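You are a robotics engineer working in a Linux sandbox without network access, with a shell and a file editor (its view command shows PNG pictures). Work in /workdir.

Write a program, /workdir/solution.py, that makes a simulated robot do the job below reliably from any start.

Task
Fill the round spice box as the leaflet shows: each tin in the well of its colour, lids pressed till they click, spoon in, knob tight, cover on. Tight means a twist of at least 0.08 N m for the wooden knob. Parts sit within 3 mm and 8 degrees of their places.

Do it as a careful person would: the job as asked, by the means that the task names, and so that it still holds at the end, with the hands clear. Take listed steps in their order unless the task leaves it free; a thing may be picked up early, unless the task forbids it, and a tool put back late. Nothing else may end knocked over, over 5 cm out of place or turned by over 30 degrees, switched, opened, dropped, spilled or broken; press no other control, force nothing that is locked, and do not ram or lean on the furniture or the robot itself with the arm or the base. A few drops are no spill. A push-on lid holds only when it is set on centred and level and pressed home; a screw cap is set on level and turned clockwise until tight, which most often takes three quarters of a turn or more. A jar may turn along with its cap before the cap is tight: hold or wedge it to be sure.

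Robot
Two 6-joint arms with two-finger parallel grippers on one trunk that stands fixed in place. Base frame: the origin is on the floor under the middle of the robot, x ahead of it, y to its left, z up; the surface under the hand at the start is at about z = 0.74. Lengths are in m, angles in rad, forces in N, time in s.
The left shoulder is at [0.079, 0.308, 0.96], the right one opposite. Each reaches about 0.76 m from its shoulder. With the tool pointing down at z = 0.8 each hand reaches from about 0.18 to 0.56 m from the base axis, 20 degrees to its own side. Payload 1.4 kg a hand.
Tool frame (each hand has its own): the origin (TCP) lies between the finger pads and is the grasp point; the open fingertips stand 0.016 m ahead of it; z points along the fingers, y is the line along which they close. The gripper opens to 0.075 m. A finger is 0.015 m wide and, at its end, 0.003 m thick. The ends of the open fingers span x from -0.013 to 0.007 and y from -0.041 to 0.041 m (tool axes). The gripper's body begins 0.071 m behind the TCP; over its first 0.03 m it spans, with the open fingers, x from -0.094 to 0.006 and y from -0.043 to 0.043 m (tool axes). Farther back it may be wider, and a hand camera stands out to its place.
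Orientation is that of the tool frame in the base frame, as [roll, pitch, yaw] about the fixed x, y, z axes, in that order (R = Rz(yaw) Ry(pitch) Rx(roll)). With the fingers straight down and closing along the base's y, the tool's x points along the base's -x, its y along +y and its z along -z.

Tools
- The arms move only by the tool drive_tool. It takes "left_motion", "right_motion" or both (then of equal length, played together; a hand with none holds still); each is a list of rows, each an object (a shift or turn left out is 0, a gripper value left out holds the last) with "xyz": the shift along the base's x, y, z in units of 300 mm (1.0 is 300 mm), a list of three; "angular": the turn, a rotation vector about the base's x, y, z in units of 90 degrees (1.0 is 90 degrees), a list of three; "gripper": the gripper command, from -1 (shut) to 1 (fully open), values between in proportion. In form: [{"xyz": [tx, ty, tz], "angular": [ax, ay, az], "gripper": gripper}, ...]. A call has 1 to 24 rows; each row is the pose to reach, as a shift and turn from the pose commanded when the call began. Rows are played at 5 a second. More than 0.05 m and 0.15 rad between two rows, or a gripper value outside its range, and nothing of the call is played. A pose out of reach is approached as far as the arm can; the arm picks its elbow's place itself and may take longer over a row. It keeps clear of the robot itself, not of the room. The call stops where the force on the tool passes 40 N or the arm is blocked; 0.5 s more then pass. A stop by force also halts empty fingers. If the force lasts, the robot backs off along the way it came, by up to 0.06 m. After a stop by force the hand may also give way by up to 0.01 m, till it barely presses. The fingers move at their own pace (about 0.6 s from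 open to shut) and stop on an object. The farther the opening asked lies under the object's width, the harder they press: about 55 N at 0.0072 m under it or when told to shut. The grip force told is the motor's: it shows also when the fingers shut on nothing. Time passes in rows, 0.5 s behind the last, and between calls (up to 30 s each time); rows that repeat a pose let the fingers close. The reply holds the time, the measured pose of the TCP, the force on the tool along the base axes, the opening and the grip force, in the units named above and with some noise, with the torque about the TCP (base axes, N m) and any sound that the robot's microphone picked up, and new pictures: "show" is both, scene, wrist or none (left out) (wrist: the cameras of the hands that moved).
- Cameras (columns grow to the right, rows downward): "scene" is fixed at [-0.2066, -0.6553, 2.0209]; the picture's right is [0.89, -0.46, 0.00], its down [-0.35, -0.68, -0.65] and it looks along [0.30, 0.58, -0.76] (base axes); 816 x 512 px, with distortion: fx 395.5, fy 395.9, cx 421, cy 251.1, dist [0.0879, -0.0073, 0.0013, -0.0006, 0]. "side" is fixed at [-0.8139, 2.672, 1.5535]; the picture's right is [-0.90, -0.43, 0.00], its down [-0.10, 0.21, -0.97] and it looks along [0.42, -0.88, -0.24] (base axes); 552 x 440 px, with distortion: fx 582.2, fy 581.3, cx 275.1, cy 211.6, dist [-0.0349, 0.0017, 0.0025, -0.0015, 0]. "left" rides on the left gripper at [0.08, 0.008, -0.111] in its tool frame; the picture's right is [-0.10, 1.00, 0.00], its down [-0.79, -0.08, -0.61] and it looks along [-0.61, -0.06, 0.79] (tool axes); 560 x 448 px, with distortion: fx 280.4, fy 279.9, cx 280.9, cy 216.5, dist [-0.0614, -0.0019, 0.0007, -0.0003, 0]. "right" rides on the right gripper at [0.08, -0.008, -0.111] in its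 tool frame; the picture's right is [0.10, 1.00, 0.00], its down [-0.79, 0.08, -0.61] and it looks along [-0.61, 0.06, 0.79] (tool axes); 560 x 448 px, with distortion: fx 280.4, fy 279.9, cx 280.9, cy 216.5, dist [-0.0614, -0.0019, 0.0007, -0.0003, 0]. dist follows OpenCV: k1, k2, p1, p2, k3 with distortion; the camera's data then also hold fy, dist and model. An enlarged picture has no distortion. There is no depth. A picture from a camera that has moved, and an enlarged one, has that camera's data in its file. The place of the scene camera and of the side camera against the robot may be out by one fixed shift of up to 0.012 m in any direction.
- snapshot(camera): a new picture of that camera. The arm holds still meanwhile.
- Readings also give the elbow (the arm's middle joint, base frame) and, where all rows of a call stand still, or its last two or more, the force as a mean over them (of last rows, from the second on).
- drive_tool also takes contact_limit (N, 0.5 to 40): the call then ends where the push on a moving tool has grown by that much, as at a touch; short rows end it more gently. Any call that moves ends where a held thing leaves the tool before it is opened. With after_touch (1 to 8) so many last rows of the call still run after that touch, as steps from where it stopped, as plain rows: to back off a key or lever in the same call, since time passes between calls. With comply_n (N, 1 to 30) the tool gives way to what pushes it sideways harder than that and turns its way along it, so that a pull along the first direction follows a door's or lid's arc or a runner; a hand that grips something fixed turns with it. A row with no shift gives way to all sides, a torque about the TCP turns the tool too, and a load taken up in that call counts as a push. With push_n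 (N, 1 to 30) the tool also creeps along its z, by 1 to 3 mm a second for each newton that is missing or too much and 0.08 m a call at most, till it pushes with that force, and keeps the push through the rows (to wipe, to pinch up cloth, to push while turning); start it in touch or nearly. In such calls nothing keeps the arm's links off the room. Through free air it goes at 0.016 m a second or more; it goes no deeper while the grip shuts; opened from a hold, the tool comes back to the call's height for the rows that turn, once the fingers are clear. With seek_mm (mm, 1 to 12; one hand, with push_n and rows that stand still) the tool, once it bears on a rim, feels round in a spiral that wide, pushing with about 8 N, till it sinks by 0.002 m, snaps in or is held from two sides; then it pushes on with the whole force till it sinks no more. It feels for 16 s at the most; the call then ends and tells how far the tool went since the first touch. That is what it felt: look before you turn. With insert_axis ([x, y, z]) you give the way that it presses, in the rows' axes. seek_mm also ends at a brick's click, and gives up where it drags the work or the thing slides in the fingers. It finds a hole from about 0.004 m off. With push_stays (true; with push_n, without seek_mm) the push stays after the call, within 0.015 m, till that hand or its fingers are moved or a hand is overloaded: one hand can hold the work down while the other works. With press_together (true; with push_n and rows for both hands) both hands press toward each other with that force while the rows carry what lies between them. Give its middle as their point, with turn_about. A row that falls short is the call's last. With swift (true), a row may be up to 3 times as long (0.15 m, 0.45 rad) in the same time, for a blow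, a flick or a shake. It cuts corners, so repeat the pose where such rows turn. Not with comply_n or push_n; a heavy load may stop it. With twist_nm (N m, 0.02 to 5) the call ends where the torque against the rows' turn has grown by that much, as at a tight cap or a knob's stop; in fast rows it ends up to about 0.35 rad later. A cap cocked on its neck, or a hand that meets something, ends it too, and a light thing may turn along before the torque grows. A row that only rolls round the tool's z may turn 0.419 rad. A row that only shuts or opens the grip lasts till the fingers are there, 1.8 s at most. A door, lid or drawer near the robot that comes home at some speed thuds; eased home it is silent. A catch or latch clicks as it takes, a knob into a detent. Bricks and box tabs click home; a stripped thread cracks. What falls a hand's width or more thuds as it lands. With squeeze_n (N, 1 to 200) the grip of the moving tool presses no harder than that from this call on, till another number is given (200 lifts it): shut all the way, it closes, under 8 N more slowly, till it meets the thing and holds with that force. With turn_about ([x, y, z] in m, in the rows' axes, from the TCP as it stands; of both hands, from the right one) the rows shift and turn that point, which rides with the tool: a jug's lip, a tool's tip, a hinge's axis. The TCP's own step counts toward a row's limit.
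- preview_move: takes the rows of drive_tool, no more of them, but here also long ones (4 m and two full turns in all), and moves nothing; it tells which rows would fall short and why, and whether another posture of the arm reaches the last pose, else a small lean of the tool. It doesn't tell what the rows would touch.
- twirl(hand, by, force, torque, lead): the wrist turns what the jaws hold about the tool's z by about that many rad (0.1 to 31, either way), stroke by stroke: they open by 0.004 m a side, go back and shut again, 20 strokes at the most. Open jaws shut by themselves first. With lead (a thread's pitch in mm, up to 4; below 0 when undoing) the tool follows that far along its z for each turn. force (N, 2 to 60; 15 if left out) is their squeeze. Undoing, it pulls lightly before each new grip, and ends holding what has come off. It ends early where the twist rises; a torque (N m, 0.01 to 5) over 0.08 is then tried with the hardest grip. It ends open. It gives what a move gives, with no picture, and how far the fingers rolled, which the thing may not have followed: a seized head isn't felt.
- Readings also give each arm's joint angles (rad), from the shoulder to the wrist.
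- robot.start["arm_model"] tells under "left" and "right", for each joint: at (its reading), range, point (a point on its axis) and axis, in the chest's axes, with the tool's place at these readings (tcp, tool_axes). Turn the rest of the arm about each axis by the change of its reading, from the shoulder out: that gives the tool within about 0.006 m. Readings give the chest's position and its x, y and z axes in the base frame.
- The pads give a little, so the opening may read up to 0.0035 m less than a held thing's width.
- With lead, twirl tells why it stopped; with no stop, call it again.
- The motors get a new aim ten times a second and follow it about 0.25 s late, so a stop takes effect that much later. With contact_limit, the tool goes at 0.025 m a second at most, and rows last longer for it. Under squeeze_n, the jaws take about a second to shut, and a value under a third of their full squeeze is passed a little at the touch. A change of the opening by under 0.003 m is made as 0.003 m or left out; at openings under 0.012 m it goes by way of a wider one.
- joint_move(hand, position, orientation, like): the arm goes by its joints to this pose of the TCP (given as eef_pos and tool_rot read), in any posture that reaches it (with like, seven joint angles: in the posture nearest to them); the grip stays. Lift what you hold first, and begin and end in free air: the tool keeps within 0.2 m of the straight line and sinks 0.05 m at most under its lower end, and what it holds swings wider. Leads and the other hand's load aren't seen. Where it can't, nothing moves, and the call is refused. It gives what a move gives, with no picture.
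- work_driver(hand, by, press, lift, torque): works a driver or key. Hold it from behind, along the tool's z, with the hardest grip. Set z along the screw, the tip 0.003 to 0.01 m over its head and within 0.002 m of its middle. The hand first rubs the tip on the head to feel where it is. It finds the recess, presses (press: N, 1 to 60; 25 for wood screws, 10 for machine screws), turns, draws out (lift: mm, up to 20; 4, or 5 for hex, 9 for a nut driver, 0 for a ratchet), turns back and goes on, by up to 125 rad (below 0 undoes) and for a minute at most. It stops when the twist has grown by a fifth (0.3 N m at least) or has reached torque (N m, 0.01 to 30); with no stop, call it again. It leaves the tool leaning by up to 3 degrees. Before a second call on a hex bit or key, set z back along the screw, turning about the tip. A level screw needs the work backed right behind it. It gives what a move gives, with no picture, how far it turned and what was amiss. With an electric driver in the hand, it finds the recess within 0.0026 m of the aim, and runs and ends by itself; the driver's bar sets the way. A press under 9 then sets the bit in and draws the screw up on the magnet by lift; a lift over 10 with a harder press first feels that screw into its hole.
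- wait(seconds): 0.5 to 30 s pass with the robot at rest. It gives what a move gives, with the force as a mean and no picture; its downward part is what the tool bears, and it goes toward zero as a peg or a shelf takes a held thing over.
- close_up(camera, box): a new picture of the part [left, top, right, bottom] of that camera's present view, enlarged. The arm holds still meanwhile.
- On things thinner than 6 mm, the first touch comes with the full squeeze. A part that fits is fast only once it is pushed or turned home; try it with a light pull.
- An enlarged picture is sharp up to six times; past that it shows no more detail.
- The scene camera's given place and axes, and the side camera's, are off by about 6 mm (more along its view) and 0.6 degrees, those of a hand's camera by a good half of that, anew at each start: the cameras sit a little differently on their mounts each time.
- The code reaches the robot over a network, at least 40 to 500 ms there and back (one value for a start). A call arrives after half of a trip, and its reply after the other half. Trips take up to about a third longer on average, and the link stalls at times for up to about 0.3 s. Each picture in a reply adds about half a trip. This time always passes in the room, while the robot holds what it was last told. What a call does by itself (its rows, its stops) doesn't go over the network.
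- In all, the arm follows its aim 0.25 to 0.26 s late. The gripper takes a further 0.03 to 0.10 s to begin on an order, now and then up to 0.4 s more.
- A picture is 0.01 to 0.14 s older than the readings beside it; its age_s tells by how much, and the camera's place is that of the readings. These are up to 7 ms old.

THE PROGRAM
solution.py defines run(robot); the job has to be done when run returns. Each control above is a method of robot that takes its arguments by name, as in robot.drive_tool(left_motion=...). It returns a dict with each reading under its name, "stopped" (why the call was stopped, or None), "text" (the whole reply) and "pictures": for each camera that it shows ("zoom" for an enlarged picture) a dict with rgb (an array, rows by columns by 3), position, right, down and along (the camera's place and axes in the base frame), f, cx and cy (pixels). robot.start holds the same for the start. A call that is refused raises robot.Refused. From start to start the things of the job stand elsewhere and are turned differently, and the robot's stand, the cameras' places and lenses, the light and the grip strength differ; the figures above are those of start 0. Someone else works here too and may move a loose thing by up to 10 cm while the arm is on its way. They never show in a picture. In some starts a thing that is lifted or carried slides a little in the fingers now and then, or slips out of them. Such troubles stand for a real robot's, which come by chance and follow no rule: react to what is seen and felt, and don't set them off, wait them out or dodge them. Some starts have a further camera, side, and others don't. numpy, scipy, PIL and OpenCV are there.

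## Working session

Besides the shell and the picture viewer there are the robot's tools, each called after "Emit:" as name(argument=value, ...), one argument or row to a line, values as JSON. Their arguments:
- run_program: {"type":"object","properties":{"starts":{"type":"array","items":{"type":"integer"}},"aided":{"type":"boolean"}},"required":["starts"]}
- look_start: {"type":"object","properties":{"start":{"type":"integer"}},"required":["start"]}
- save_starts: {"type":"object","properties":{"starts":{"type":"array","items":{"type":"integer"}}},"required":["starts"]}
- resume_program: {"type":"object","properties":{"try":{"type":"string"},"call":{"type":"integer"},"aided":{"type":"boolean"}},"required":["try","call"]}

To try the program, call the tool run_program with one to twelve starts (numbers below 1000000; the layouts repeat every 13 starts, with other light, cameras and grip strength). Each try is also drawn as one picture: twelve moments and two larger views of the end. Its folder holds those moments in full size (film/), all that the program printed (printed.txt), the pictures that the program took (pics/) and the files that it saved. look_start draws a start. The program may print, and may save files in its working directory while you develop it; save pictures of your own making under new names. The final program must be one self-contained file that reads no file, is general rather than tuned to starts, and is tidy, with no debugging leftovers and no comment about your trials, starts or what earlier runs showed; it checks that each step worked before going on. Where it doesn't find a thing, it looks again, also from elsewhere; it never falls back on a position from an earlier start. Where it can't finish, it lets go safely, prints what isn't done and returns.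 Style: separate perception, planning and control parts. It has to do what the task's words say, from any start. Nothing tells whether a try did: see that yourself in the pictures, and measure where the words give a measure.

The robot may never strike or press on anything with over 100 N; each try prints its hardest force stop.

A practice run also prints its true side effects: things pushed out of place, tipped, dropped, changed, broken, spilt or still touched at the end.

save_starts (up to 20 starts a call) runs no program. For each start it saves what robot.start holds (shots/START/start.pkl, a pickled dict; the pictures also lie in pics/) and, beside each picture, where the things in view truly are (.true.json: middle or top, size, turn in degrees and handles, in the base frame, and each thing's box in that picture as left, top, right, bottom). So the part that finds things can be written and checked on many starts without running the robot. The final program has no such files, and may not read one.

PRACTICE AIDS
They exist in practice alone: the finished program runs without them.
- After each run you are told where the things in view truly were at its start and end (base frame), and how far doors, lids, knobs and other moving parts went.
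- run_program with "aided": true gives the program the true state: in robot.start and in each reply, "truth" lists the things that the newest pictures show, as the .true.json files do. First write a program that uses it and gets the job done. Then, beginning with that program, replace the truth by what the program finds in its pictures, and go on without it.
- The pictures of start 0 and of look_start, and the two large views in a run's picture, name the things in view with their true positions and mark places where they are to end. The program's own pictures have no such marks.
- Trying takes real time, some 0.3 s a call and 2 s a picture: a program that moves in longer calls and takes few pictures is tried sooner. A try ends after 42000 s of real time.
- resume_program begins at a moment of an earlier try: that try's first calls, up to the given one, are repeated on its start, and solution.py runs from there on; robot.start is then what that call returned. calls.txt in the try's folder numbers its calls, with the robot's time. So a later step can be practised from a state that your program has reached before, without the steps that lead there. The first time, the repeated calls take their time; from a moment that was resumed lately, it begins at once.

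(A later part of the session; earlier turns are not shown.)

```bash
cd /workdir && cat src/30_plan.py
```

```text
# ======================================================================================
# Planning
# ======================================================================================

class Trouble(Exception):
    """A step did not work."""


class Scene:
    """What is known of the counter."""

    def __init__(self):
        self.floor = COUNTER
        self.things = []
        self.views = []     # wide pictures of the counter
        self.vacated = []   # places where parts stood level
        self.misses = []    # grips that failed, each with its place
        self.last_loss = None

    def without(self, *left_out):
        """The things whose place is known, but for these."""
        return [thing for thing in self.things
                if thing not in left_out and not (thing.seat or thing).lost]

    def apart_from(self, part):
        return self.without() if part is None else self.without(part, *self.fitted(part))

    def of(self, shape):
        return [thing for thing in self.without() if thing.shape is shape]

    def loose(self, shape):
        return [thing for thing in self.of(shape) if thing.seat is None]

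    def count(self, shape):
        """How many of a kind have been seen, lost ones too."""
        return sum(thing.shape is shape for thing in self.things)

    def fitted(self, base):
        return [thing for thing in self.things if thing.seat is base]

    @property
    def box(self):
        return self.things[0]

    def obstacles(self, left_out=None):
        tubes = [thing.tubes(thing.shape.bulk) for thing in self.apart_from(left_out)]
        return Obstacles(np.vstack([np.zeros((0, 6)), *tubes]), self.floor)

    def explains(self, guess):
        """Whether a known thing is where a part is thought to be seen."""
        return any(apart(guess.middle, thing.middle)
                   < max(thing.shape.radius + guess.shape.radius - 0.02, 0.02)
                   for thing in self.without(*self.of(LEAFLET)))

    def enter(self, found):
        """Adds a part that was seen, or takes it for a known one that was moved there."""
        if any(apart(found.pose.p, thing.pose.p) < 0.03 for thing in self.of(found.shape)):
            return
        kind = [thing for thing in self.things if thing.shape is found.shape]
        movable = [thing for thing in kind if thing.seat is None]
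        if found.shape is LID or len(kind) < PARTS[found.shape]:
            self.things.append(found)
            if found.shape is TIN:
                for tin, name in zip(kind + [found], name_colours([t.colour for t in kind + [found]])):
                    tin.name = name
        elif found.shape is TIN and movable:
            gaps = colour_gaps([found.colour], [tin.colour for tin in movable])[0]
            self.move(movable[gaps.argmin()], found.pose)
        elif movable:
            self.move(movable[0], found.pose)

    def lose(self, thing):
        thing.lost, self.last_loss = True, thing.pose.p

    def take_up(self, thing):
        if thing.pose.lean < 2 * DEG and thing.seat is None and thing.pose.p[2] < COUNTER + 15 * MM:
            self.vacated.append(thing.pose.p)
        thing.seat = None

    def move(self, thing, pose):
        """Gives a thing a new pose; what is fitted to it goes along."""
        for part in self.fitted(thing):
            part.pose = pose @ thing.pose.inverse() @ part.pose
        thing.pose, thing.lost = pose, False

    def free_spots(self, thing):
        """Flat places where a part can be put down for a new grip, each with how rough it looks."""
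        centre = self.box.pose.p[:2]
        places = grid(centre - (0.18, 0.55), centre + (0.2, 0.55), 0.02, COUNTER + 3 * MM)
        rough = np.r_[roughness(self.views, places), np.full(len(self.vacated), 0.04)]
        places = np.vstack([places, *self.vacated])
        tubes = self.obstacles(thing).tubes
        gaps = (apart(places.T[:, :, None], tubes.T) - tubes[:, 3]).min(1)
        keep = (gaps > max(thing.shape.radius, 0.025) + 0.017) & (rough < 0.16)
        return places[keep], rough[keep]


class Obstacles:
    """Upright tubes on the counter, the counter and the robot's own stand."""

    def __init__(self, tubes, floor):
        self.tubes, self.floor = tubes, floor

    def gaps(self, points):
        x, y, z = points.T
        stand = (points @ STAND[:, :3].T + STAND[:, 3]).max(1)
        posts = apart((x, np.abs(y)), ARM_BASE["left"]) - POST
        gaps = np.minimum.reduce([z - self.floor, stand, posts])
        low = np.flatnonzero(z < self.tubes[:, 5].max(initial=0) + 0.03)
        if len(low):
            middle = points[low].mean(0)
            span = apart(points[low].T, middle).max() + 0.03
            near = self.tubes[apart(self.tubes.T, middle) < span + self.tubes[:, 3]]
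            radius = np.hypot(x[low, None] - near[:, 0], y[low, None] - near[:, 1])
            beside = np.maximum(radius - near[:, 3], near[:, 2] - radius)
            gaps[low] = np.minimum(gaps[low], np.maximum(beside, z[low, None] - near[:, 5])
                                   .min(1, initial=1.0))
        return gaps

    def room(self, tool, width, load=None):
        """The least gap to the gripper and its load.  Far from the fingertips, gaps count less."""
        skin = gripper_skin(round(width, 3))
        room = np.min(self.gaps(tool.place(skin)) - 0.09 * np.maximum(0, -10 * MM - skin[:, 2]))
        return room if load is None else min(room, self.gaps(tool.place(load)).min())


def joint_room(hand, pose):
    """How far (rad) the arm is from its limits at that pose; below zero if it can't get there."""
    q = inverse(hand, pose)
    room = np.minimum(q - JOINT_LOW, JOINT_HIGH - q) - JOINT_RESERVE
    wrist = pose.p - pose.R @ TCP_FROM_WRIST
    return min(room.min(), 10 * (apart(wrist, ARM_BASE[hand]) - 0.09))


def tool_axes(azimuth, tilt):
    """Fingers down, then tilted toward the azimuth, with the camera on the side they come from."""
    return turn(azimuth * UP) @ turn((0, -tilt, 0)) @ DOWN


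def sweep(hand, start, goal, tuck=0.0):
    """Poses on an arc round the arm's base, on which the hand turns the way that its joints allow.
    Midway, the arc is drawn in by the tuck."""
    ends = []
    for pose in (start, goal):
        offset = pose.p - ARM_BASE[hand]
        course = inverse(hand, pose)[0]
        azimuth = course + wrap(heading(pose.R[:, 1]) - np.pi / 2 - course)
        ends.append((np.array([heading(offset), np.hypot(*offset[:2]), offset[2], azimuth]),
                     Pose(R=turn(-azimuth * UP) @ pose.R)))
    (a, lean_a), (b, lean_b) = ends
    count = 2 + int(np.abs((b - a) * (25, 50, 50, 6)).sum() + 60 * tuck)
    poses = []
    for share in np.linspace(0, 1, count):
        course, radius, z, azimuth = a + share * (b - a)
        radius -= tuck * np.sin(np.pi * share)
        poses.append(Pose(ARM_BASE[hand] + radius * level(course) + z * UP,
                          turn(azimuth * UP) @ lean_a.toward(lean_b, share).R))
    return poses


def line(start, goal):
    count = 2 + int(np.linalg.norm(goal.p - start.p) / 0.01)
    return [start.toward(goal, share) for share in np.linspace(0, 1, count)]


def spin(hand, start, pivot, angle, obstacles):
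    """Poses that turn the tool about the upright through a point, by the angle or as far as it can."""
    poses = [start]
    for turned in np.linspace(0, angle, 2 + int(abs(angle) / (5 * DEG)))[1:]:
        pose = Pose(pivot, turn(turned * UP)) @ Pose(-pivot) @ start
        if (joint_room(hand, pose) < min(0, joint_room(hand, poses[-1]))
                or obstacles.room(pose, 50 * MM) < 8 * MM):
            break
        poses.append(pose)
    return poses


def steadied(path):
    """A path of joint angles with the same end, but without the slightest turns back."""
    path = np.array(path)
    for k in range(len(path) - 2, -1, -1):
        path[k] = np.clip(path[k + 1], path[k] - 0.25 * DEG, path[k] + 0.25 * DEG)
    return path


def route(hand, start, goal, obstacles, width, load=None):
    """The lowest clear way between two poses, in legs: up, across and down."""
    best_merit, best = -9 * MM, None
    for rise, tuck in sorted(product(np.arange(0, 0.22, 0.01), (0, 0.05, 0.11, 0.18)), key=sum):
        height = min(start.p[2], goal.p[2]) + rise
        first, last = (pose.raised(max(0, height - pose.p[2])) for pose in (start, goal))
        across, merit = sweep(hand, first, last, tuck), 0.0
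        for k in np.argsort(np.arange(len(across)) * 0.618 % 1):
            reach = joint_room(hand, across[k]) + 3 * DEG if k else np.inf
            merit = min(merit, 0.1 * reach, obstacles.room(across[k], width, load) - 14 * MM)
            if merit <= best_merit:
                break
        else:
            best_merit, best = merit, (line(start, first), across, line(last, goal))
        if best_merit == 0:
            break
    if best is None:
        raise Trouble(f"no clear way for the {hand} arm")
    return [leg for leg in best if leg is best[1] or abs(leg[0].p[2] - leg[-1].p[2]) > 0]


def stance(hand, course, radius):
    """A tool pose high above the counter; the course counts outward on the arm's own side."""
    course *= np.sign(ARM_BASE[hand][1])
    return Pose(ARM_BASE[hand] + radius * level(course) + 0.02 * UP,
                tool_axes(course, 8 * DEG if radius > 0.3 else 0))


def viewpoints(hand, target, distances, obstacles, turns=(0, -35, 35, -70, 70), asides=(0,)):
    """Tool poses in reach from which the camera sees the target beyond the fingertips."""
    course = heading(target - ARM_BASE[hand])
    for distance, twist, tilt, aside in product(distances, turns, (10, 0, 20, 30, -12, 40), asides):
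        R = tool_axes(course + twist * DEG, tilt * DEG)
        sight = np.array([-0.27, aside, 1.0])
        pose = Pose(target - R @ (LENS + distance * sight / np.linalg.norm(sight)), R)
        if joint_room(hand, pose) > 2 * DEG and obstacles.room(pose, OPEN) > 25 * MM:
            yield pose


def spread_out(hand, poses, count):
    """Some of the poses whose joint angles differ much, in an order that keeps the way short."""
    joints = np.array([inverse(hand, pose) for pose in poses]) * (1.5, 1, 1, 1, 1.5, 0.6)
    gaps = np.linalg.norm(joints[:, None] - joints, axis=2)
    chosen = [0]
    while len(chosen) < min(count, len(poses)):
        chosen.append(int(gaps[chosen].min(0).argmax()))
    order = [chosen.pop(0)]
    while chosen:
        order.append(chosen.pop(int(gaps[order[-1], chosen].argmin())))
    return [poses[k] for k in order]


TILTS = np.array([15, 8, 22, 0, 28, -10, 34, -20, -30, 40, -40, 46, 51, 55]) * DEG
TUMBLE = 80 * DEG                       # how far one grip can turn a part over
REACHING, RELEASING = 16 * MM, 7 * MM   # how much wider than a part the fingers open


@dataclass
class Hold:
    """How a kind of part is gripped and fitted."""
    height: float       # of the pinch over the part's foot
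    width: float        # across the pinch
    squeeze: float
    weight: float
    depth: float        # how far the part goes into its seat
    hover: float        # how high over its seat it is brought first
    lean: float = 2 * DEG   # how level it has to go in
    yaws: tuple = tuple(np.arange(0, 360, 10) * DEG)        # turns about its axis to take it at
    tilts: tuple = tuple(TILTS[np.abs(TILTS) < 35 * DEG])   # tilts to fit it at


HOLDS = {TIN: Hold(34 * MM, 50 * MM, 35, 0.6, 24 * MM, 48 * MM),
         LID: Hold(17.5 * MM, 15 * MM, 200, 0.2, 5 * MM, 29 * MM),
         SPOON: Hold(53 * MM, 5.5 * MM, 25, 0.0, 24 * MM, 48 * MM,
                     yaws=tuple(np.arange(-30, 31, 10) * DEG)),
         KNOB: Hold(21 * MM, 30 * MM, 30, 0.1, 11 * MM, 35 * MM,
                    tilts=tuple(np.array([15, 22, 28, 34]) * DEG)),
         COVER: Hold(72 * MM, 30 * MM, 200, 2.0, 8 * MM, 58 * MM, lean=1.2 * DEG)}


class Grip(NamedTuple):
    """A way to hold a part: the hand, its tilt against the part's axis, and the side it comes from."""
    hand: str
    tilt: float
    side: float = 0.0

    def in_hand(self, shape):
        """The pose of the part in the tool frame."""
        R = tool_axes(self.side, self.tilt).T
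        return Pose(PINCH - R @ (HOLDS[shape].height * UP), R)


def grips(shape, tilts, lean=0.0):
    """The grips on a part that leans so far in which the tool has those tilts."""
    leans = (lean, -lean) if lean > TOPPLED else (0.0,)
    sides = (0.0, np.pi) if shape.has_yaw else (0.0,)
    return [Grip(hand, wrap(tilt + lean), side)
            for hand, tilt, lean, side in product(ARM_BASE, tilts, leans, sides)]


def best_tool(hand, shape, pose, in_hand, obstacles, fitting=False, near=None):
    """The best tool pose that takes or fits a part at that pose, up to a yaw, and its merit."""
    hold, best_merit, best = HOLDS[shape], -np.inf, None
    for yaw in (0.0,) if fitting and shape.has_yaw else hold.yaws:
        tool = pose @ Pose(R=turn(yaw * UP)) @ in_hand.inverse()
        reach = min(joint_room(hand, tool),
                    joint_room(hand, tool.raised(max(hold.hover, 0.04))) + 3 * DEG)
        if reach < 0:
            continue
        joints = inverse(hand, tool) / DEG
        merit = 0.4 * min(reach / DEG, 12) + 0.07 * min(joints[2] - 58, 0) - 0.03 * sum(abs(joints[4:]))
        if shape.has_yaw:
            merit -= 0.1 * abs(yaw) / DEG
        if near is not None:
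            merit -= 0.1 * np.linalg.norm(turn_of(tool.R @ near.R.T)) / DEG
        if merit + 9 > best_merit:
            width = hold.width + (RELEASING if fitting else REACHING)
            room = obstacles.room(tool.raised(6 * MM), width) / MM
            hidden = behind_hulls(pose.place(shape.skin[::3]), tool.place(LENS) + 0.045 * UP, [STAND])
            merit += min(room, 9) - 2 * max(0, 4 - room) - 20 * hidden.mean()
            if room > 1 and merit > best_merit:
                best_merit, best = merit, tool
    return best_merit, best


def plan_grip(scene, thing, seat):
    """The grip to take a part with, and the pose to regrip it at if no grip suits both how it lies
    and its seat.  A toppled part is stood up, or else turned so that the next grip can do that."""
    shape, obstacles = thing.shape, scene.obstacles(thing)
    obstacles.floor = min(obstacles.floor, shape.lowest(thing.pose))

    def merits(pose, candidates, fitting=False):
        rated = {}
        for grip in candidates:
            if abs(abs(grip.tilt) - pose.lean) < TILTS.max() + 2 * DEG:
                merit, tool = best_tool(grip.hand, shape, pose, grip.in_hand(shape), obstacles, fitting)
                if tool is not None:
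                    rated[grip] = merit - 0.004 * (math.asin(-tool.R[2, 0]) / DEG - 13) ** 2
        return rated

    def best_of(first, second):
        return max(((first[grip] + second[grip], grip) for grip in first if grip in second),
                   default=(-np.inf, None))

    def onward(pose, place):
        """The merit of the next grip, once the part rests in that pose."""
        if pose.lean < TOPPLED:
            return best_of(merits(pose, fitting), fitting)[0]
        again = merits(pose, grips(shape, TILTS, pose.lean))
        return max(best_of(again, merits(spot, again))[0]
                   for spot in shape.restings(place, max(0, pose.lean - TUMBLE)))

    lean = thing.pose.lean
    taking = merits(thing.pose, grips(shape, TILTS, lean))
    missed = [grip for grip, place in scene.misses if apart(place, thing.pose.p) < 15 * MM]
    taking = {grip: merit - 8 * missed.count(grip) for grip, merit in taking.items()}
    fitting = merits(seat, grips(shape, HOLDS[shape].tilts), fitting=True)
    if not taking or not fitting:
        raise Trouble(f"the {thing} or its seat is out of reach")
    if grip := best_of(taking, fitting)[1]:
        return grip, None
    places, rough = scene.free_spots(thing)
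    costs = 60 * rough + 8 * (apart(places.T, thing.pose.p) + apart(places.T, seat.p))
    for goal in (max(0, lean - TUMBLE), lean) if lean > TOPPLED else (0,):
        options = []
        spots = ((k, spot) for k in np.argsort(costs) for spot in shape.restings(places[k], goal))
        for k, spot in islice(spots, 1000):
            merit, grip = best_of(taking, merits(spot, taking))
            if grip and (merit := merit + onward(shape.settled(spot), places[k])) > -np.inf:
                options.append((merit - costs[k], (grip, spot)))
            if len(options) == (24 if goal else 6):
                break
        if options:
            return max(options, key=lambda option: option[0])[1]
    raise Trouble(f"no spot to regrip the {thing} at")


def plan_drag(scene, hand, lid):
    """Tool poses that draw a lid toward the arm, with the shut fingertips hooked behind its stud.  The
    hand is rolled on its side, in which way it reaches farthest."""
    course, obstacles = heading(lid.pose.p - ARM_BASE[hand]), scene.obstacles(lid)
    tips = lid.pose.p + 13 * MM * level(course) + 20 * MM * UP
    for tilt, roll in product((48, 52, 56, 60), (90, -90)):
        R = tool_axes(course, tilt * DEG) @ turn(roll * DEG * UP)
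        first = Pose(tips - 16 * MM * R[:, 2], R)
        poses = line(first, first.moved(-0.07 * level(course)))
        load = first.local(lid.pose.place(LID.skin))
        if (min(joint_room(hand, first), joint_room(hand, first.raised(0.03))) > 6 * DEG
                and all(obstacles.room(pose.raised(10 * MM), 0, load) > 5 * MM for pose in poses)):
            return poses
    raise Trouble("a lid is out of reach")


def resting_place(scene, hand, thing, in_hand):
    """The pose on the nearest flat spot in which that hand can put down what it holds."""
    places, rough = scene.free_spots(thing)
    shape, obstacles = thing.shape, scene.obstacles(thing)
    for k, lean in product(np.argsort(60 * rough + 16 * apart(places.T, thing.pose.p)), shape.leans):
        for spot in shape.restings(places[k], lean):
            if best_tool(hand, shape, spot, in_hand, obstacles)[0] > 3:
                return spot
    raise Trouble(f"no spot to put the {thing} down")


def best_steps(effect, error, doubts):
    """The joint steps that best remove an error, given how unsure each joint's steps are.

    effect and error are in units of the tolerance."""
    best_cost, best = error @ error, np.zeros(6)
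    for used in product(*[(False, True) if np.isfinite(doubt) else (False,) for doubt in doubts]):
        used = np.array(used)
        if used.any():
            part, step = effect[:, used], np.zeros(6)
            step[used] = np.linalg.solve(part.T @ part + np.eye(used.sum()) / (4 * DEG) ** 2,
                                         part.T @ error)
            cost = (np.sum((error - effect @ step) ** 2) + np.sum((part * doubts[used]) ** 2)
                    + np.sum((0.2 * effect * step) ** 2))
            if cost < best_cost:
                best_cost, best = cost, step
    return best
```

```bash
cd /workdir && cat src/40_arm.py src/45_crew.py
```

```text
# ======================================================================================
# Control
# ======================================================================================

STIFFNESS = np.array([80.0, 80.0, 80.0, 10.0, 10.0, 10.0])      # N m per rad
FRICTION = np.array([0.33, 1.22, 0.88, 0.82, 0.7, 0.68]) * DEG  # how far a joint trails its aim
DROOP = np.array([0.0, 0.1, 0.27, 0.0, 0.0, 0.0]) * DEG
JOG_START = np.array([0.66, 2.1, 1.32, 1.0, 1.05, 1.0]) * DEG   # the least jerk that moves a joint
JOG_GAIN = np.array([0.3, 0.64, 0.55, 0.45, 0.47, 0.5])         # its step for a further jerk
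JOG_DOUBT = np.array([0.1, 0.1, 0.22, 0.1, 0.12, 0.12]) * DEG
STILL = np.array([0.03, 0.03, 0.03, 0.06, 0.08, 0.2]) * DEG     # steps too small to be made


def read_pose(readings, hand):
    return Pose(readings[f"{hand}_eef_pos"],
                Rotation.from_euler("xyz", readings[f"{hand}_tool_rot"]).as_matrix())


def camera_pose(picture):
    axes = np.array([picture["right"], picture["down"], picture["along"]]).T
    return Pose(picture["position"], Rotation.from_matrix(axes).as_matrix())


class Arm:
    """One arm with its camera.  Poses are true ones: readings with the joints' offsets.

    The joints are soft and stick, so each is aimed past its goal by what its friction takes."""

    def __init__(self, robot, hand):
        self.robot, self.hand = robot, hand
        self.readings = robot.start
        self.optics = robot.start["pictures"][hand]
        self.mount = read_pose(robot.start, hand).inverse() @ camera_pose(self.optics)
        self.finger_mount = self.mount
        self.load, self.in_hand = None, Pose()
        self.motors = inverse(hand, read_pose(robot.start, hand))
        self.offsets, self.ways = np.zeros((2, 6))
        self.learned = np.zeros((2, 6))
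        self.jerks = np.array([JOG_START, JOG_START])
        self.aim = None
        self.heard = ""

    @property
    def joints(self):
        return self.motors + self.offsets

    @property
    def pose(self):
        return forward(self.hand, self.joints)

    @property
    def weight(self):
        return 0.0 if self.load is None else HOLDS[self.load.shape].weight

    @property
    def width(self):
        return self.readings[f"{self.hand}_gripper_width"]

    @property
    def twist(self):
        """The torque that is felt against a clockwise turn, with the joints' friction."""
        return self.readings[f"{self.hand}_moment"][2]

    @property
    def is_empty(self):
        return self.width < 1.5 * MM

    # ---- pictures

    def view_of(self, picture):
        return View(picture, self.pose @ self.mount, self.pose, self.width)

    def find_fingers(self):
        """Corrects the camera's place on the gripper by where it sees the open fingers."""
        fit = fit_fingers(View(self.optics, self.mount), self.width)
        if fit.match > 0.6:
            self.mount = self.finger_mount = fit.pose.inverse() @ self.mount

    def look(self):
        return self.view_of(self.robot.snapshot(camera=self.hand)["pictures"][self.hand])

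    def look_at(self, points, margin=8 * MM):
        """An enlarged picture of the part of the view that holds these points."""
        whole = self.view_of(self.optics)
        pixels = np.clip(whole.pixels(points), 0, whole.size)
        border = margin * whole.scale(np.mean(points, 0))
        share = np.max((np.ptp(pixels, axis=0) + 2 * border) / whole.size)
        if share > 0.9:
            return self.look()
        size = max(share, 1 / 6) * whole.size
        corner = np.clip((pixels.min(0) + pixels.max(0) - size) / 2, 0, whole.size - size)
        reply = self.robot.close_up(camera=self.hand, box=[int(v) for v in (*corner, *(corner + size))])
        return self.view_of(reply["pictures"]["zoom"])

    # ---- calls

    def absorb(self, reply):
        self.readings, self.motors = reply, inverse(self.hand, read_pose(reply, self.hand))
        self.heard += str(reply.get("heard", ""))

    def take_over(self):
        """Makes the present pose the commanded one, when the command is no longer known."""
        self.aim, self.ways = self.motors.copy(), np.zeros(6)
        pose = forward(self.hand, self.aim)
        self.absorb(self.robot.joint_move(
            hand=self.hand, position=pose.p.tolist(),
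            orientation=Rotation.from_matrix(pose.R).as_euler("xyz").tolist(),
            like=list(self.readings[f"{self.hand}_joint angles"])))

    def send(self, aims, **options):
        """Plays joint aims, one a row."""
        for first in range(0, len(aims), 24):
            origin = forward(self.hand, self.aim)
            poses = [forward(self.hand, aim) for aim in aims[first:first + 24]]
            rows = [{"xyz": ((pose.p - origin.p) / 0.3).tolist(),
                     "angular": (turn_of(pose.R @ origin.R.T) / (np.pi / 2)).tolist()}
                    for pose in poses]
            reply = self.robot.drive_tool(**{f"{self.hand}_motion": rows}, **options)
            self.aim = aims[first:first + 24][-1].copy()
            self.absorb(reply)
            if reply["stopped"] or "out of reach" in reply["text"]:
                note("stopped", self.hand, reply["stopped"], reply["text"])  #D
                self.aim = None
                raise Trouble(f"the {self.hand} arm stopped: {reply['stopped'] or 'out of reach'}")

    def paced(self, aims, speed):
        """Rows that go through joint aims, gently from and to rest, at no more than the speed."""
        poses = [forward(self.hand, aim) for aim in aims]
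        rows = np.cumsum([0] + [max(np.linalg.norm(b.p - a.p) / min(speed / 5, 0.045),
                                    np.linalg.norm(turn_of(b.R @ a.R.T)) / min(speed, 0.135), 1e-6)
                                for a, b in zip(poses, poses[1:])])
        pace = np.ones(math.ceil(rows[-1]) + (2 if rows[-1] > 1.5 else 0))
        pace[[0, -1]] = 0.4
        marks = np.cumsum(pace) / pace.sum() * rows[-1]
        return list(np.array([np.interp(marks, rows, joint) for joint in np.transpose(aims)]).T)

    def grip(self, width, squeeze=200):
        if self.aim is None:
            self.take_over()
        rows = [{"gripper": float(np.clip(2 * width / OPEN - 1, -1, 1))}] * 2
        self.absorb(self.robot.drive_tool(**{f"{self.hand}_motion": rows}, squeeze_n=squeeze))

    def open(self, width):
        if abs(width - self.width) > 3 * MM:
            self.grip(width)

    # ---- moves

    def give(self, motors, force, point=None):
        """How far a force at a point of the tool bends the joints."""
        point = forward(self.hand, motors).p if point is None else point
        return force @ jacobian(self.hand, motors, point)[:3] / STIFFNESS

    def lead(self, motors, ways):
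        """How far the aims have to lie from the joints to move them those ways."""
        reach = apart(forward(self.hand, motors).p, ARM_BASE[self.hand])
        friction = FRICTION + np.eye(6)[1] * 2.5 * DEG * (reach - 0.4)
        return (ways * friction - DROOP + self.give(motors, self.weight * UP)
                + np.where(ways > 0, self.learned[1], self.learned[0]))

    def follow(self, legs, speed, free=True, force=0.0, **options):
        """Moves along legs of poses, bearing down with a force.  In free air, it learns the friction
        from where it ends."""
        if self.aim is None:
            self.take_over()
        motors, ways, aim, run, rows = self.motors, self.ways, self.aim, np.zeros(6), []
        for leg in legs:
            aims = [aim]
            for joints in steadied([inverse(self.hand, pose) for pose in leg[1:]]):
                step = joints - self.offsets - motors
                step *= np.abs(step) > STILL
                run = np.where(step * ways < 0, 0, run) + np.abs(step)
                motors, ways = motors + step, np.where(step, np.sign(step), ways)
                aim = np.where(step, motors + self.lead(motors, ways), aim)
                aims.append(aim + self.give(motors, -force * UP))
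            rows += self.paced(aims, speed) + aims[-1:]
        self.send(rows, **options)
        self.ways = ways
        note("follow", self.hand, (self.joints - inverse(self.hand, legs[-1][-1])) / DEG, ways, run / DEG, (self.pose.p - legs[-1][-1].p) / MM)  #D
        if free:
            self.learn(run > 0.6 * DEG)

    def learn(self, slid):
        surprise = self.aim - self.motors - self.lead(self.motors, self.ways)
        for joint in np.flatnonzero(slid & (np.abs(surprise) < 1.2 * DEG)):
            self.learned[int(self.ways[joint] > 0), joint] += 0.25 * surprise[joint]

    def move(self, goal, speed=0.06, free=True):
        self.follow([line(self.pose, goal)], speed, free)

    def correct(self, goal, point, tolerance, dipping=False):
        """One small correction toward a goal, for a point of the tool.  Tells whether none was needed.

        tolerance: in place, in lean and in yaw.  If dipping, a dip is to do the rest of the way."""
        pose, weights = self.pose, 1 / np.array(tolerance)[[0, 0, 0, 1, 1, 2]]
        error = np.r_[goal.place(point) - pose.place(point), turn_of(goal.R @ pose.R.T)]
        effect = jacobian(self.hand, self.joints, pose.place(point))
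        if dipping:
            swing = effect[:, 1] / effect[2, 1]
            error, effect = error - swing * error[2], effect - np.outer(swing, effect[2])
        note("correct", self.hand, error / np.repeat([MM, DEG], 3))  #D
        free = np.minimum(self.motors - JOINT_LOW, JOINT_HIGH - self.motors) > JOINT_RESERVE / 2
        step = best_steps(weights[:, None] * effect, weights * error, np.where(free, JOG_DOUBT, np.inf))
        if np.linalg.norm(weights * error) < 1 or not step.any():
            return True
        self.jog(step * min(1, 1.5 * DEG / np.abs(step[:5]).max(initial=1e-6)))
        return False

    def settle(self, goal, point, tolerance, rounds=4):
        for _ in range(rounds):
            if self.correct(goal, point, tolerance):
                break

    def jog(self, step):
        """Small steps of the joints.  A steady pull would make them jump, so each gets a jerk."""
        ways = np.sign(step)
        side = (ways > 0).astype(int), np.arange(6)
        before, rest = self.motors, self.aim - self.ways * FRICTION
        jerk = ways * self.jerks[side] + step / JOG_GAIN
        self.send([rest, rest + jerk, rest + step, rest + step], swift=True)
        short = ways * (before + step - self.motors)
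        note("jog", self.hand, step / DEG, (self.motors - before) / DEG, jerk / DEG)  #D
        self.jerks[side] += np.clip(0.4 * short / JOG_GAIN, -0.4 * DEG, 0.3 * DEG)
        self.ways = np.zeros(6)

    def resting_aim(self):
        return self.motors - DROOP + self.give(self.motors, self.weight * UP)

    def bear(self, force=0.0, point=PINCH):
        """Takes the strain out of the joints, and bears down on a point of the tool with a force."""
        if self.aim is None:
            self.take_over()
        aim = self.resting_aim() + self.give(self.motors, -force * UP, self.pose.place(point))
        self.send(self.paced([self.aim, aim], 0.08) + [aim] * (2 if force else 1))
        self.ways = np.zeros(6)

    def dip(self, drop):
        """Lowers the tool by the shoulder alone, which is a surer way than by several joints."""
        step = drop / -jacobian(self.hand, self.joints, self.pose.p)[2, 1]
        self.follow([[self.pose, forward(self.hand, self.joints + step * np.eye(6)[1])]], 0.03, False)

LOOKOUTS = [(-40, 0.22), (-45, 0.38), (-15, 0.4), (12, 0.4), (35, 0.38), (45, 0.22), (0, 0.19)]


class Crew:
    """Both arms, of which one works at a time, and what they have seen."""

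    def __init__(self, robot):
        self.arms = {hand: Arm(robot, hand) for hand in ARM_BASE}
        self.scene = Scene()
        self.parked = set()

    def travel(self, arm, goal, speed=0.25):
        """Takes an arm to a pose by a clear way, once the other is out of the way."""
        for other in self.arms.values():
            if other is not arm:
                self.park(other)
        self.parked.discard(arm)
        self.go(arm, goal, speed)

    def go(self, arm, goal, speed):
        load = None if arm.load is None else arm.in_hand.place(arm.load.shape.skin)
        arm.follow(route(arm.hand, arm.pose, goal, self.scene.obstacles(arm.load), arm.width, load),
                   speed)

    def back_off(self, arm):
        """Lifts a hand clear of what it is at, drawing it in if the arm is too short to go straight up."""
        inward = level(heading(ARM_BASE[arm.hand] - arm.pose.p))
        ways = [arm.pose.moved(35 * MM * UP + drawn * inward) for drawn in (0, 0.01, 0.02)]
        if arm.pose.p[2] < COUNTER + 0.15:
            arm.move(next((pose for pose in ways if joint_room(arm.hand, pose) > -5 * DEG), ways[-1]))

    def holder(self, thing):
        return next((arm for arm in self.arms.values() if arm.load is thing), None)

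    def park(self, arm):
        if arm not in self.parked:
            self.go(arm, stance(arm.hand, 45 * DEG, 0.22), 0.25)
            self.parked.add(arm)

    def lookouts(self, hand):
        return [stance(hand, course * DEG, radius) for course, radius in LOOKOUTS]

    def calibrate(self):
        """Finds the box, and from it the true joint angles of both arms."""
        sightings, views = [], []

        def learn(arm, view, fit):
            sightings.append((arm.hand, arm.motors,
                              arm.finger_mount @ view.pose.inverse() @ fit.pose))
            views.append((view, fit.pose))
            errors, pose = solve_offsets(sightings, fit.pose)
            for hand, (offsets, camera_turn) in errors.items():
                self.arms[hand].offsets = offsets
                self.arms[hand].mount = camera_turn @ self.arms[hand].finger_mount
            self.scene.things = [Thing(BOX, pose), Thing(LEAFLET, Pose(pose.p + (0.14, 0, 0)))]
            note("calibrate", view, fit, sightings[-1], errors, pose)  #D

        self.scene.floor = COUNTER + 0.08
        for arm in self.arms.values():
            arm.find_fingers()
        for arm in self.arms.values():
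            for pose in self.lookouts(arm.hand):
                self.travel(arm, pose)
                view = arm.look()
                if fit := spot_box(view):
                    learn(arm, view, fit)
                    break
            else:
                raise Trouble("the box is not to be seen")
            poses = list(viewpoints(arm.hand, self.scene.box.pose.p, (0.27, 0.33, 0.4),
                                    self.scene.obstacles(), asides=(0, -0.3, 0.3)))
            for pose in spread_out(arm.hand, poses, 6):
                self.travel(arm, pose)
                box = self.scene.box
                view = arm.look_at(box.pose.place(BOX.skin), 15 * MM)
                fit = fit_shape(view, BOX, box.pose, leeway(9 * MM, 1.5 * DEG))
                if fit.match > 0.5 and fit.count > 150:
                    learn(arm, view, fit_shape(view, BOX, fit.pose, leeway(2 * MM, 0.5 * DEG)))
        self.scene.floor = COUNTER
        return name_colours(well_colours(views))

    def discover(self, arm, view, shapes=tuple(PARTS), area=SEARCHED):
        """Looks closer at whatever in the view seems to be a part that isn't known yet."""
        scene, tried = self.scene, []
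        for shape in shapes:
            large, toppled = shape is COVER, shape is KNOB and not scene.of(KNOB)
            for score, pose in scan(view, shape, rests(shape, toppled), 2 if large else 1, area):
                guess = Thing(shape, pose)
                if (score < (0.33 if large else 0.38 if toppled else 0.42) or scene.explains(guess)
                        or any(apart(guess.middle, point) < 0.012 for point in tried)
                        or not view.shows(guess.middle + [shape.height / 2 * UP], scene.without())[0]):
                    continue
                tried.append(guess.middle)
                close = arm.look_at(pose.place(shape.skin), 15 * MM)
                found = identify(close, guess, scene.without())
                note("discover", close, shape, score, pose, found)  #D
                if found is not None:
                    scene.enter(found)

    def search(self, done):
        """Looks the counter over from one lookout after another, until done() holds."""
        near = self.scene.last_loss
        lookouts = [(arm, pose) for arm in self.arms.values() if arm.load is None
                    for pose in self.lookouts(arm.hand)]
        if near is None:
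            lookouts.sort(key=lambda item: item[0] in self.parked)
        else:
            lookouts.sort(key=lambda item: apart(item[1].place((-0.06, 0, 0)), near))
        for shift in (np.zeros(3), np.array([0.02, 0.03, -0.05])):
            for arm, pose in lookouts:
                if done():
                    return True
                if joint_room(arm.hand, pose.moved(shift)) > 0:
                    arm.open(OPEN)
                    self.travel(arm, pose.moved(shift))
                    view = arm.look()
                    note("look", view, arm.hand)  #D
                    if len(self.scene.views) < 2 * len(LOOKOUTS):
                        self.scene.views.append(arm.view_of(view.picture))
                    self.discover(arm, view)
        return done()

    def survey(self):
        scene = self.scene
        self.search(lambda: len(scene.views) >= 10 and
                    all(len(scene.of(shape)) >= count for shape, count in PARTS.items()))
        scene.of(LEAFLET)[0].pose = spot_leaflet(scene.views, scene.box.pose)
        note("scene", scene.things)  #D

    def inspect(self, arm, thing):
        """Measures a thing from close by, first by what it stands in, and sees what is round it."""
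        scene, place, base = self.scene, thing.pose.p, thing.seat or thing
        view = arm.look_at(base.pose.place(base.shape.skin), 45 * MM)
        fit = fit_loose(view, base.shape, base.pose, scene.without(base))
        note("inspect", view, base, fit)  #D
        if fit.match < SURE:
            scene.lose(base)
            self.discover(arm, arm.look(), area=place[:2] + [[-0.16], [0.16]])
            raise Trouble(f"the {base} is not where it was")
        scene.move(base, fit.pose)
        if thing is not base:
            fit = fit_shape(view, thing.shape, thing.pose,
                            leeway(0.6 * MM, np.array([1.5, 1.5, 8]) * DEG), scene.without(thing))
            note("inspect", view, thing, fit)  #D
            thing.pose = fit.pose
        for other in scene.without(thing):
            if other.shape in (TIN, LID) and other.seat is None and apart(other.pose.p, place) < 0.07:
                beside = fit_loose(view, other.shape, other.pose, scene.without(other))
                if beside.match > SURE and beside.count > 60:
                    other.pose = beside.pose
        self.discover(arm, view, (TIN, KNOB, LID), place[:2] + [[-0.08], [0.08]])

    def measure(self, view, base, shift):
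        """Measures the box or the cover, with what is fitted to it."""
        scene = self.scene
        for spread in leeway(shift, shift / 0.25), leeway(0.7 * MM, 0.3 * DEG):
            fit = fit_assembly(view, base, scene.fitted(base), base.pose, spread, scene.apart_from(base))
            note("base", view, base, fit, scene.apart_from(base), scene.fitted(base))  #D
            if fit.match < 0.42 or not lies_flat(fit.pose):
                scene.lose(base)
                raise Trouble(f"the {base} is not where it was")
            scene.move(base, fit.pose)

    def relocate(self, base):
        """Finds the box or the cover again, from well above where it was."""
        scene = self.scene
        for arm in sorted(self.arms.values(), key=lambda arm: arm in self.parked):
            poses = list(viewpoints(arm.hand, base.pose.p, (0.36, 0.42), scene.obstacles(arm.load),
                                    asides=(0,) if arm.load is None else (-0.3, 0.3)))
            for pose in spread_out(arm.hand, poses, 3) if poses else ():
                self.back_off(arm)
                self.travel(arm, pose)
                if arm.load is not None:
                    scene.move(arm.load, arm.pose @ arm.in_hand)
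                view = arm.look()
                fit = spot_moved(view, base, scene.fitted(base), scene.without())
                note("base", view, base, fit, scene.without(), scene.fitted(base))  #D
                if fit.match > 0.5:
                    return scene.move(base, fit.pose)
        raise Trouble(f"the {base} is not to be seen")
```

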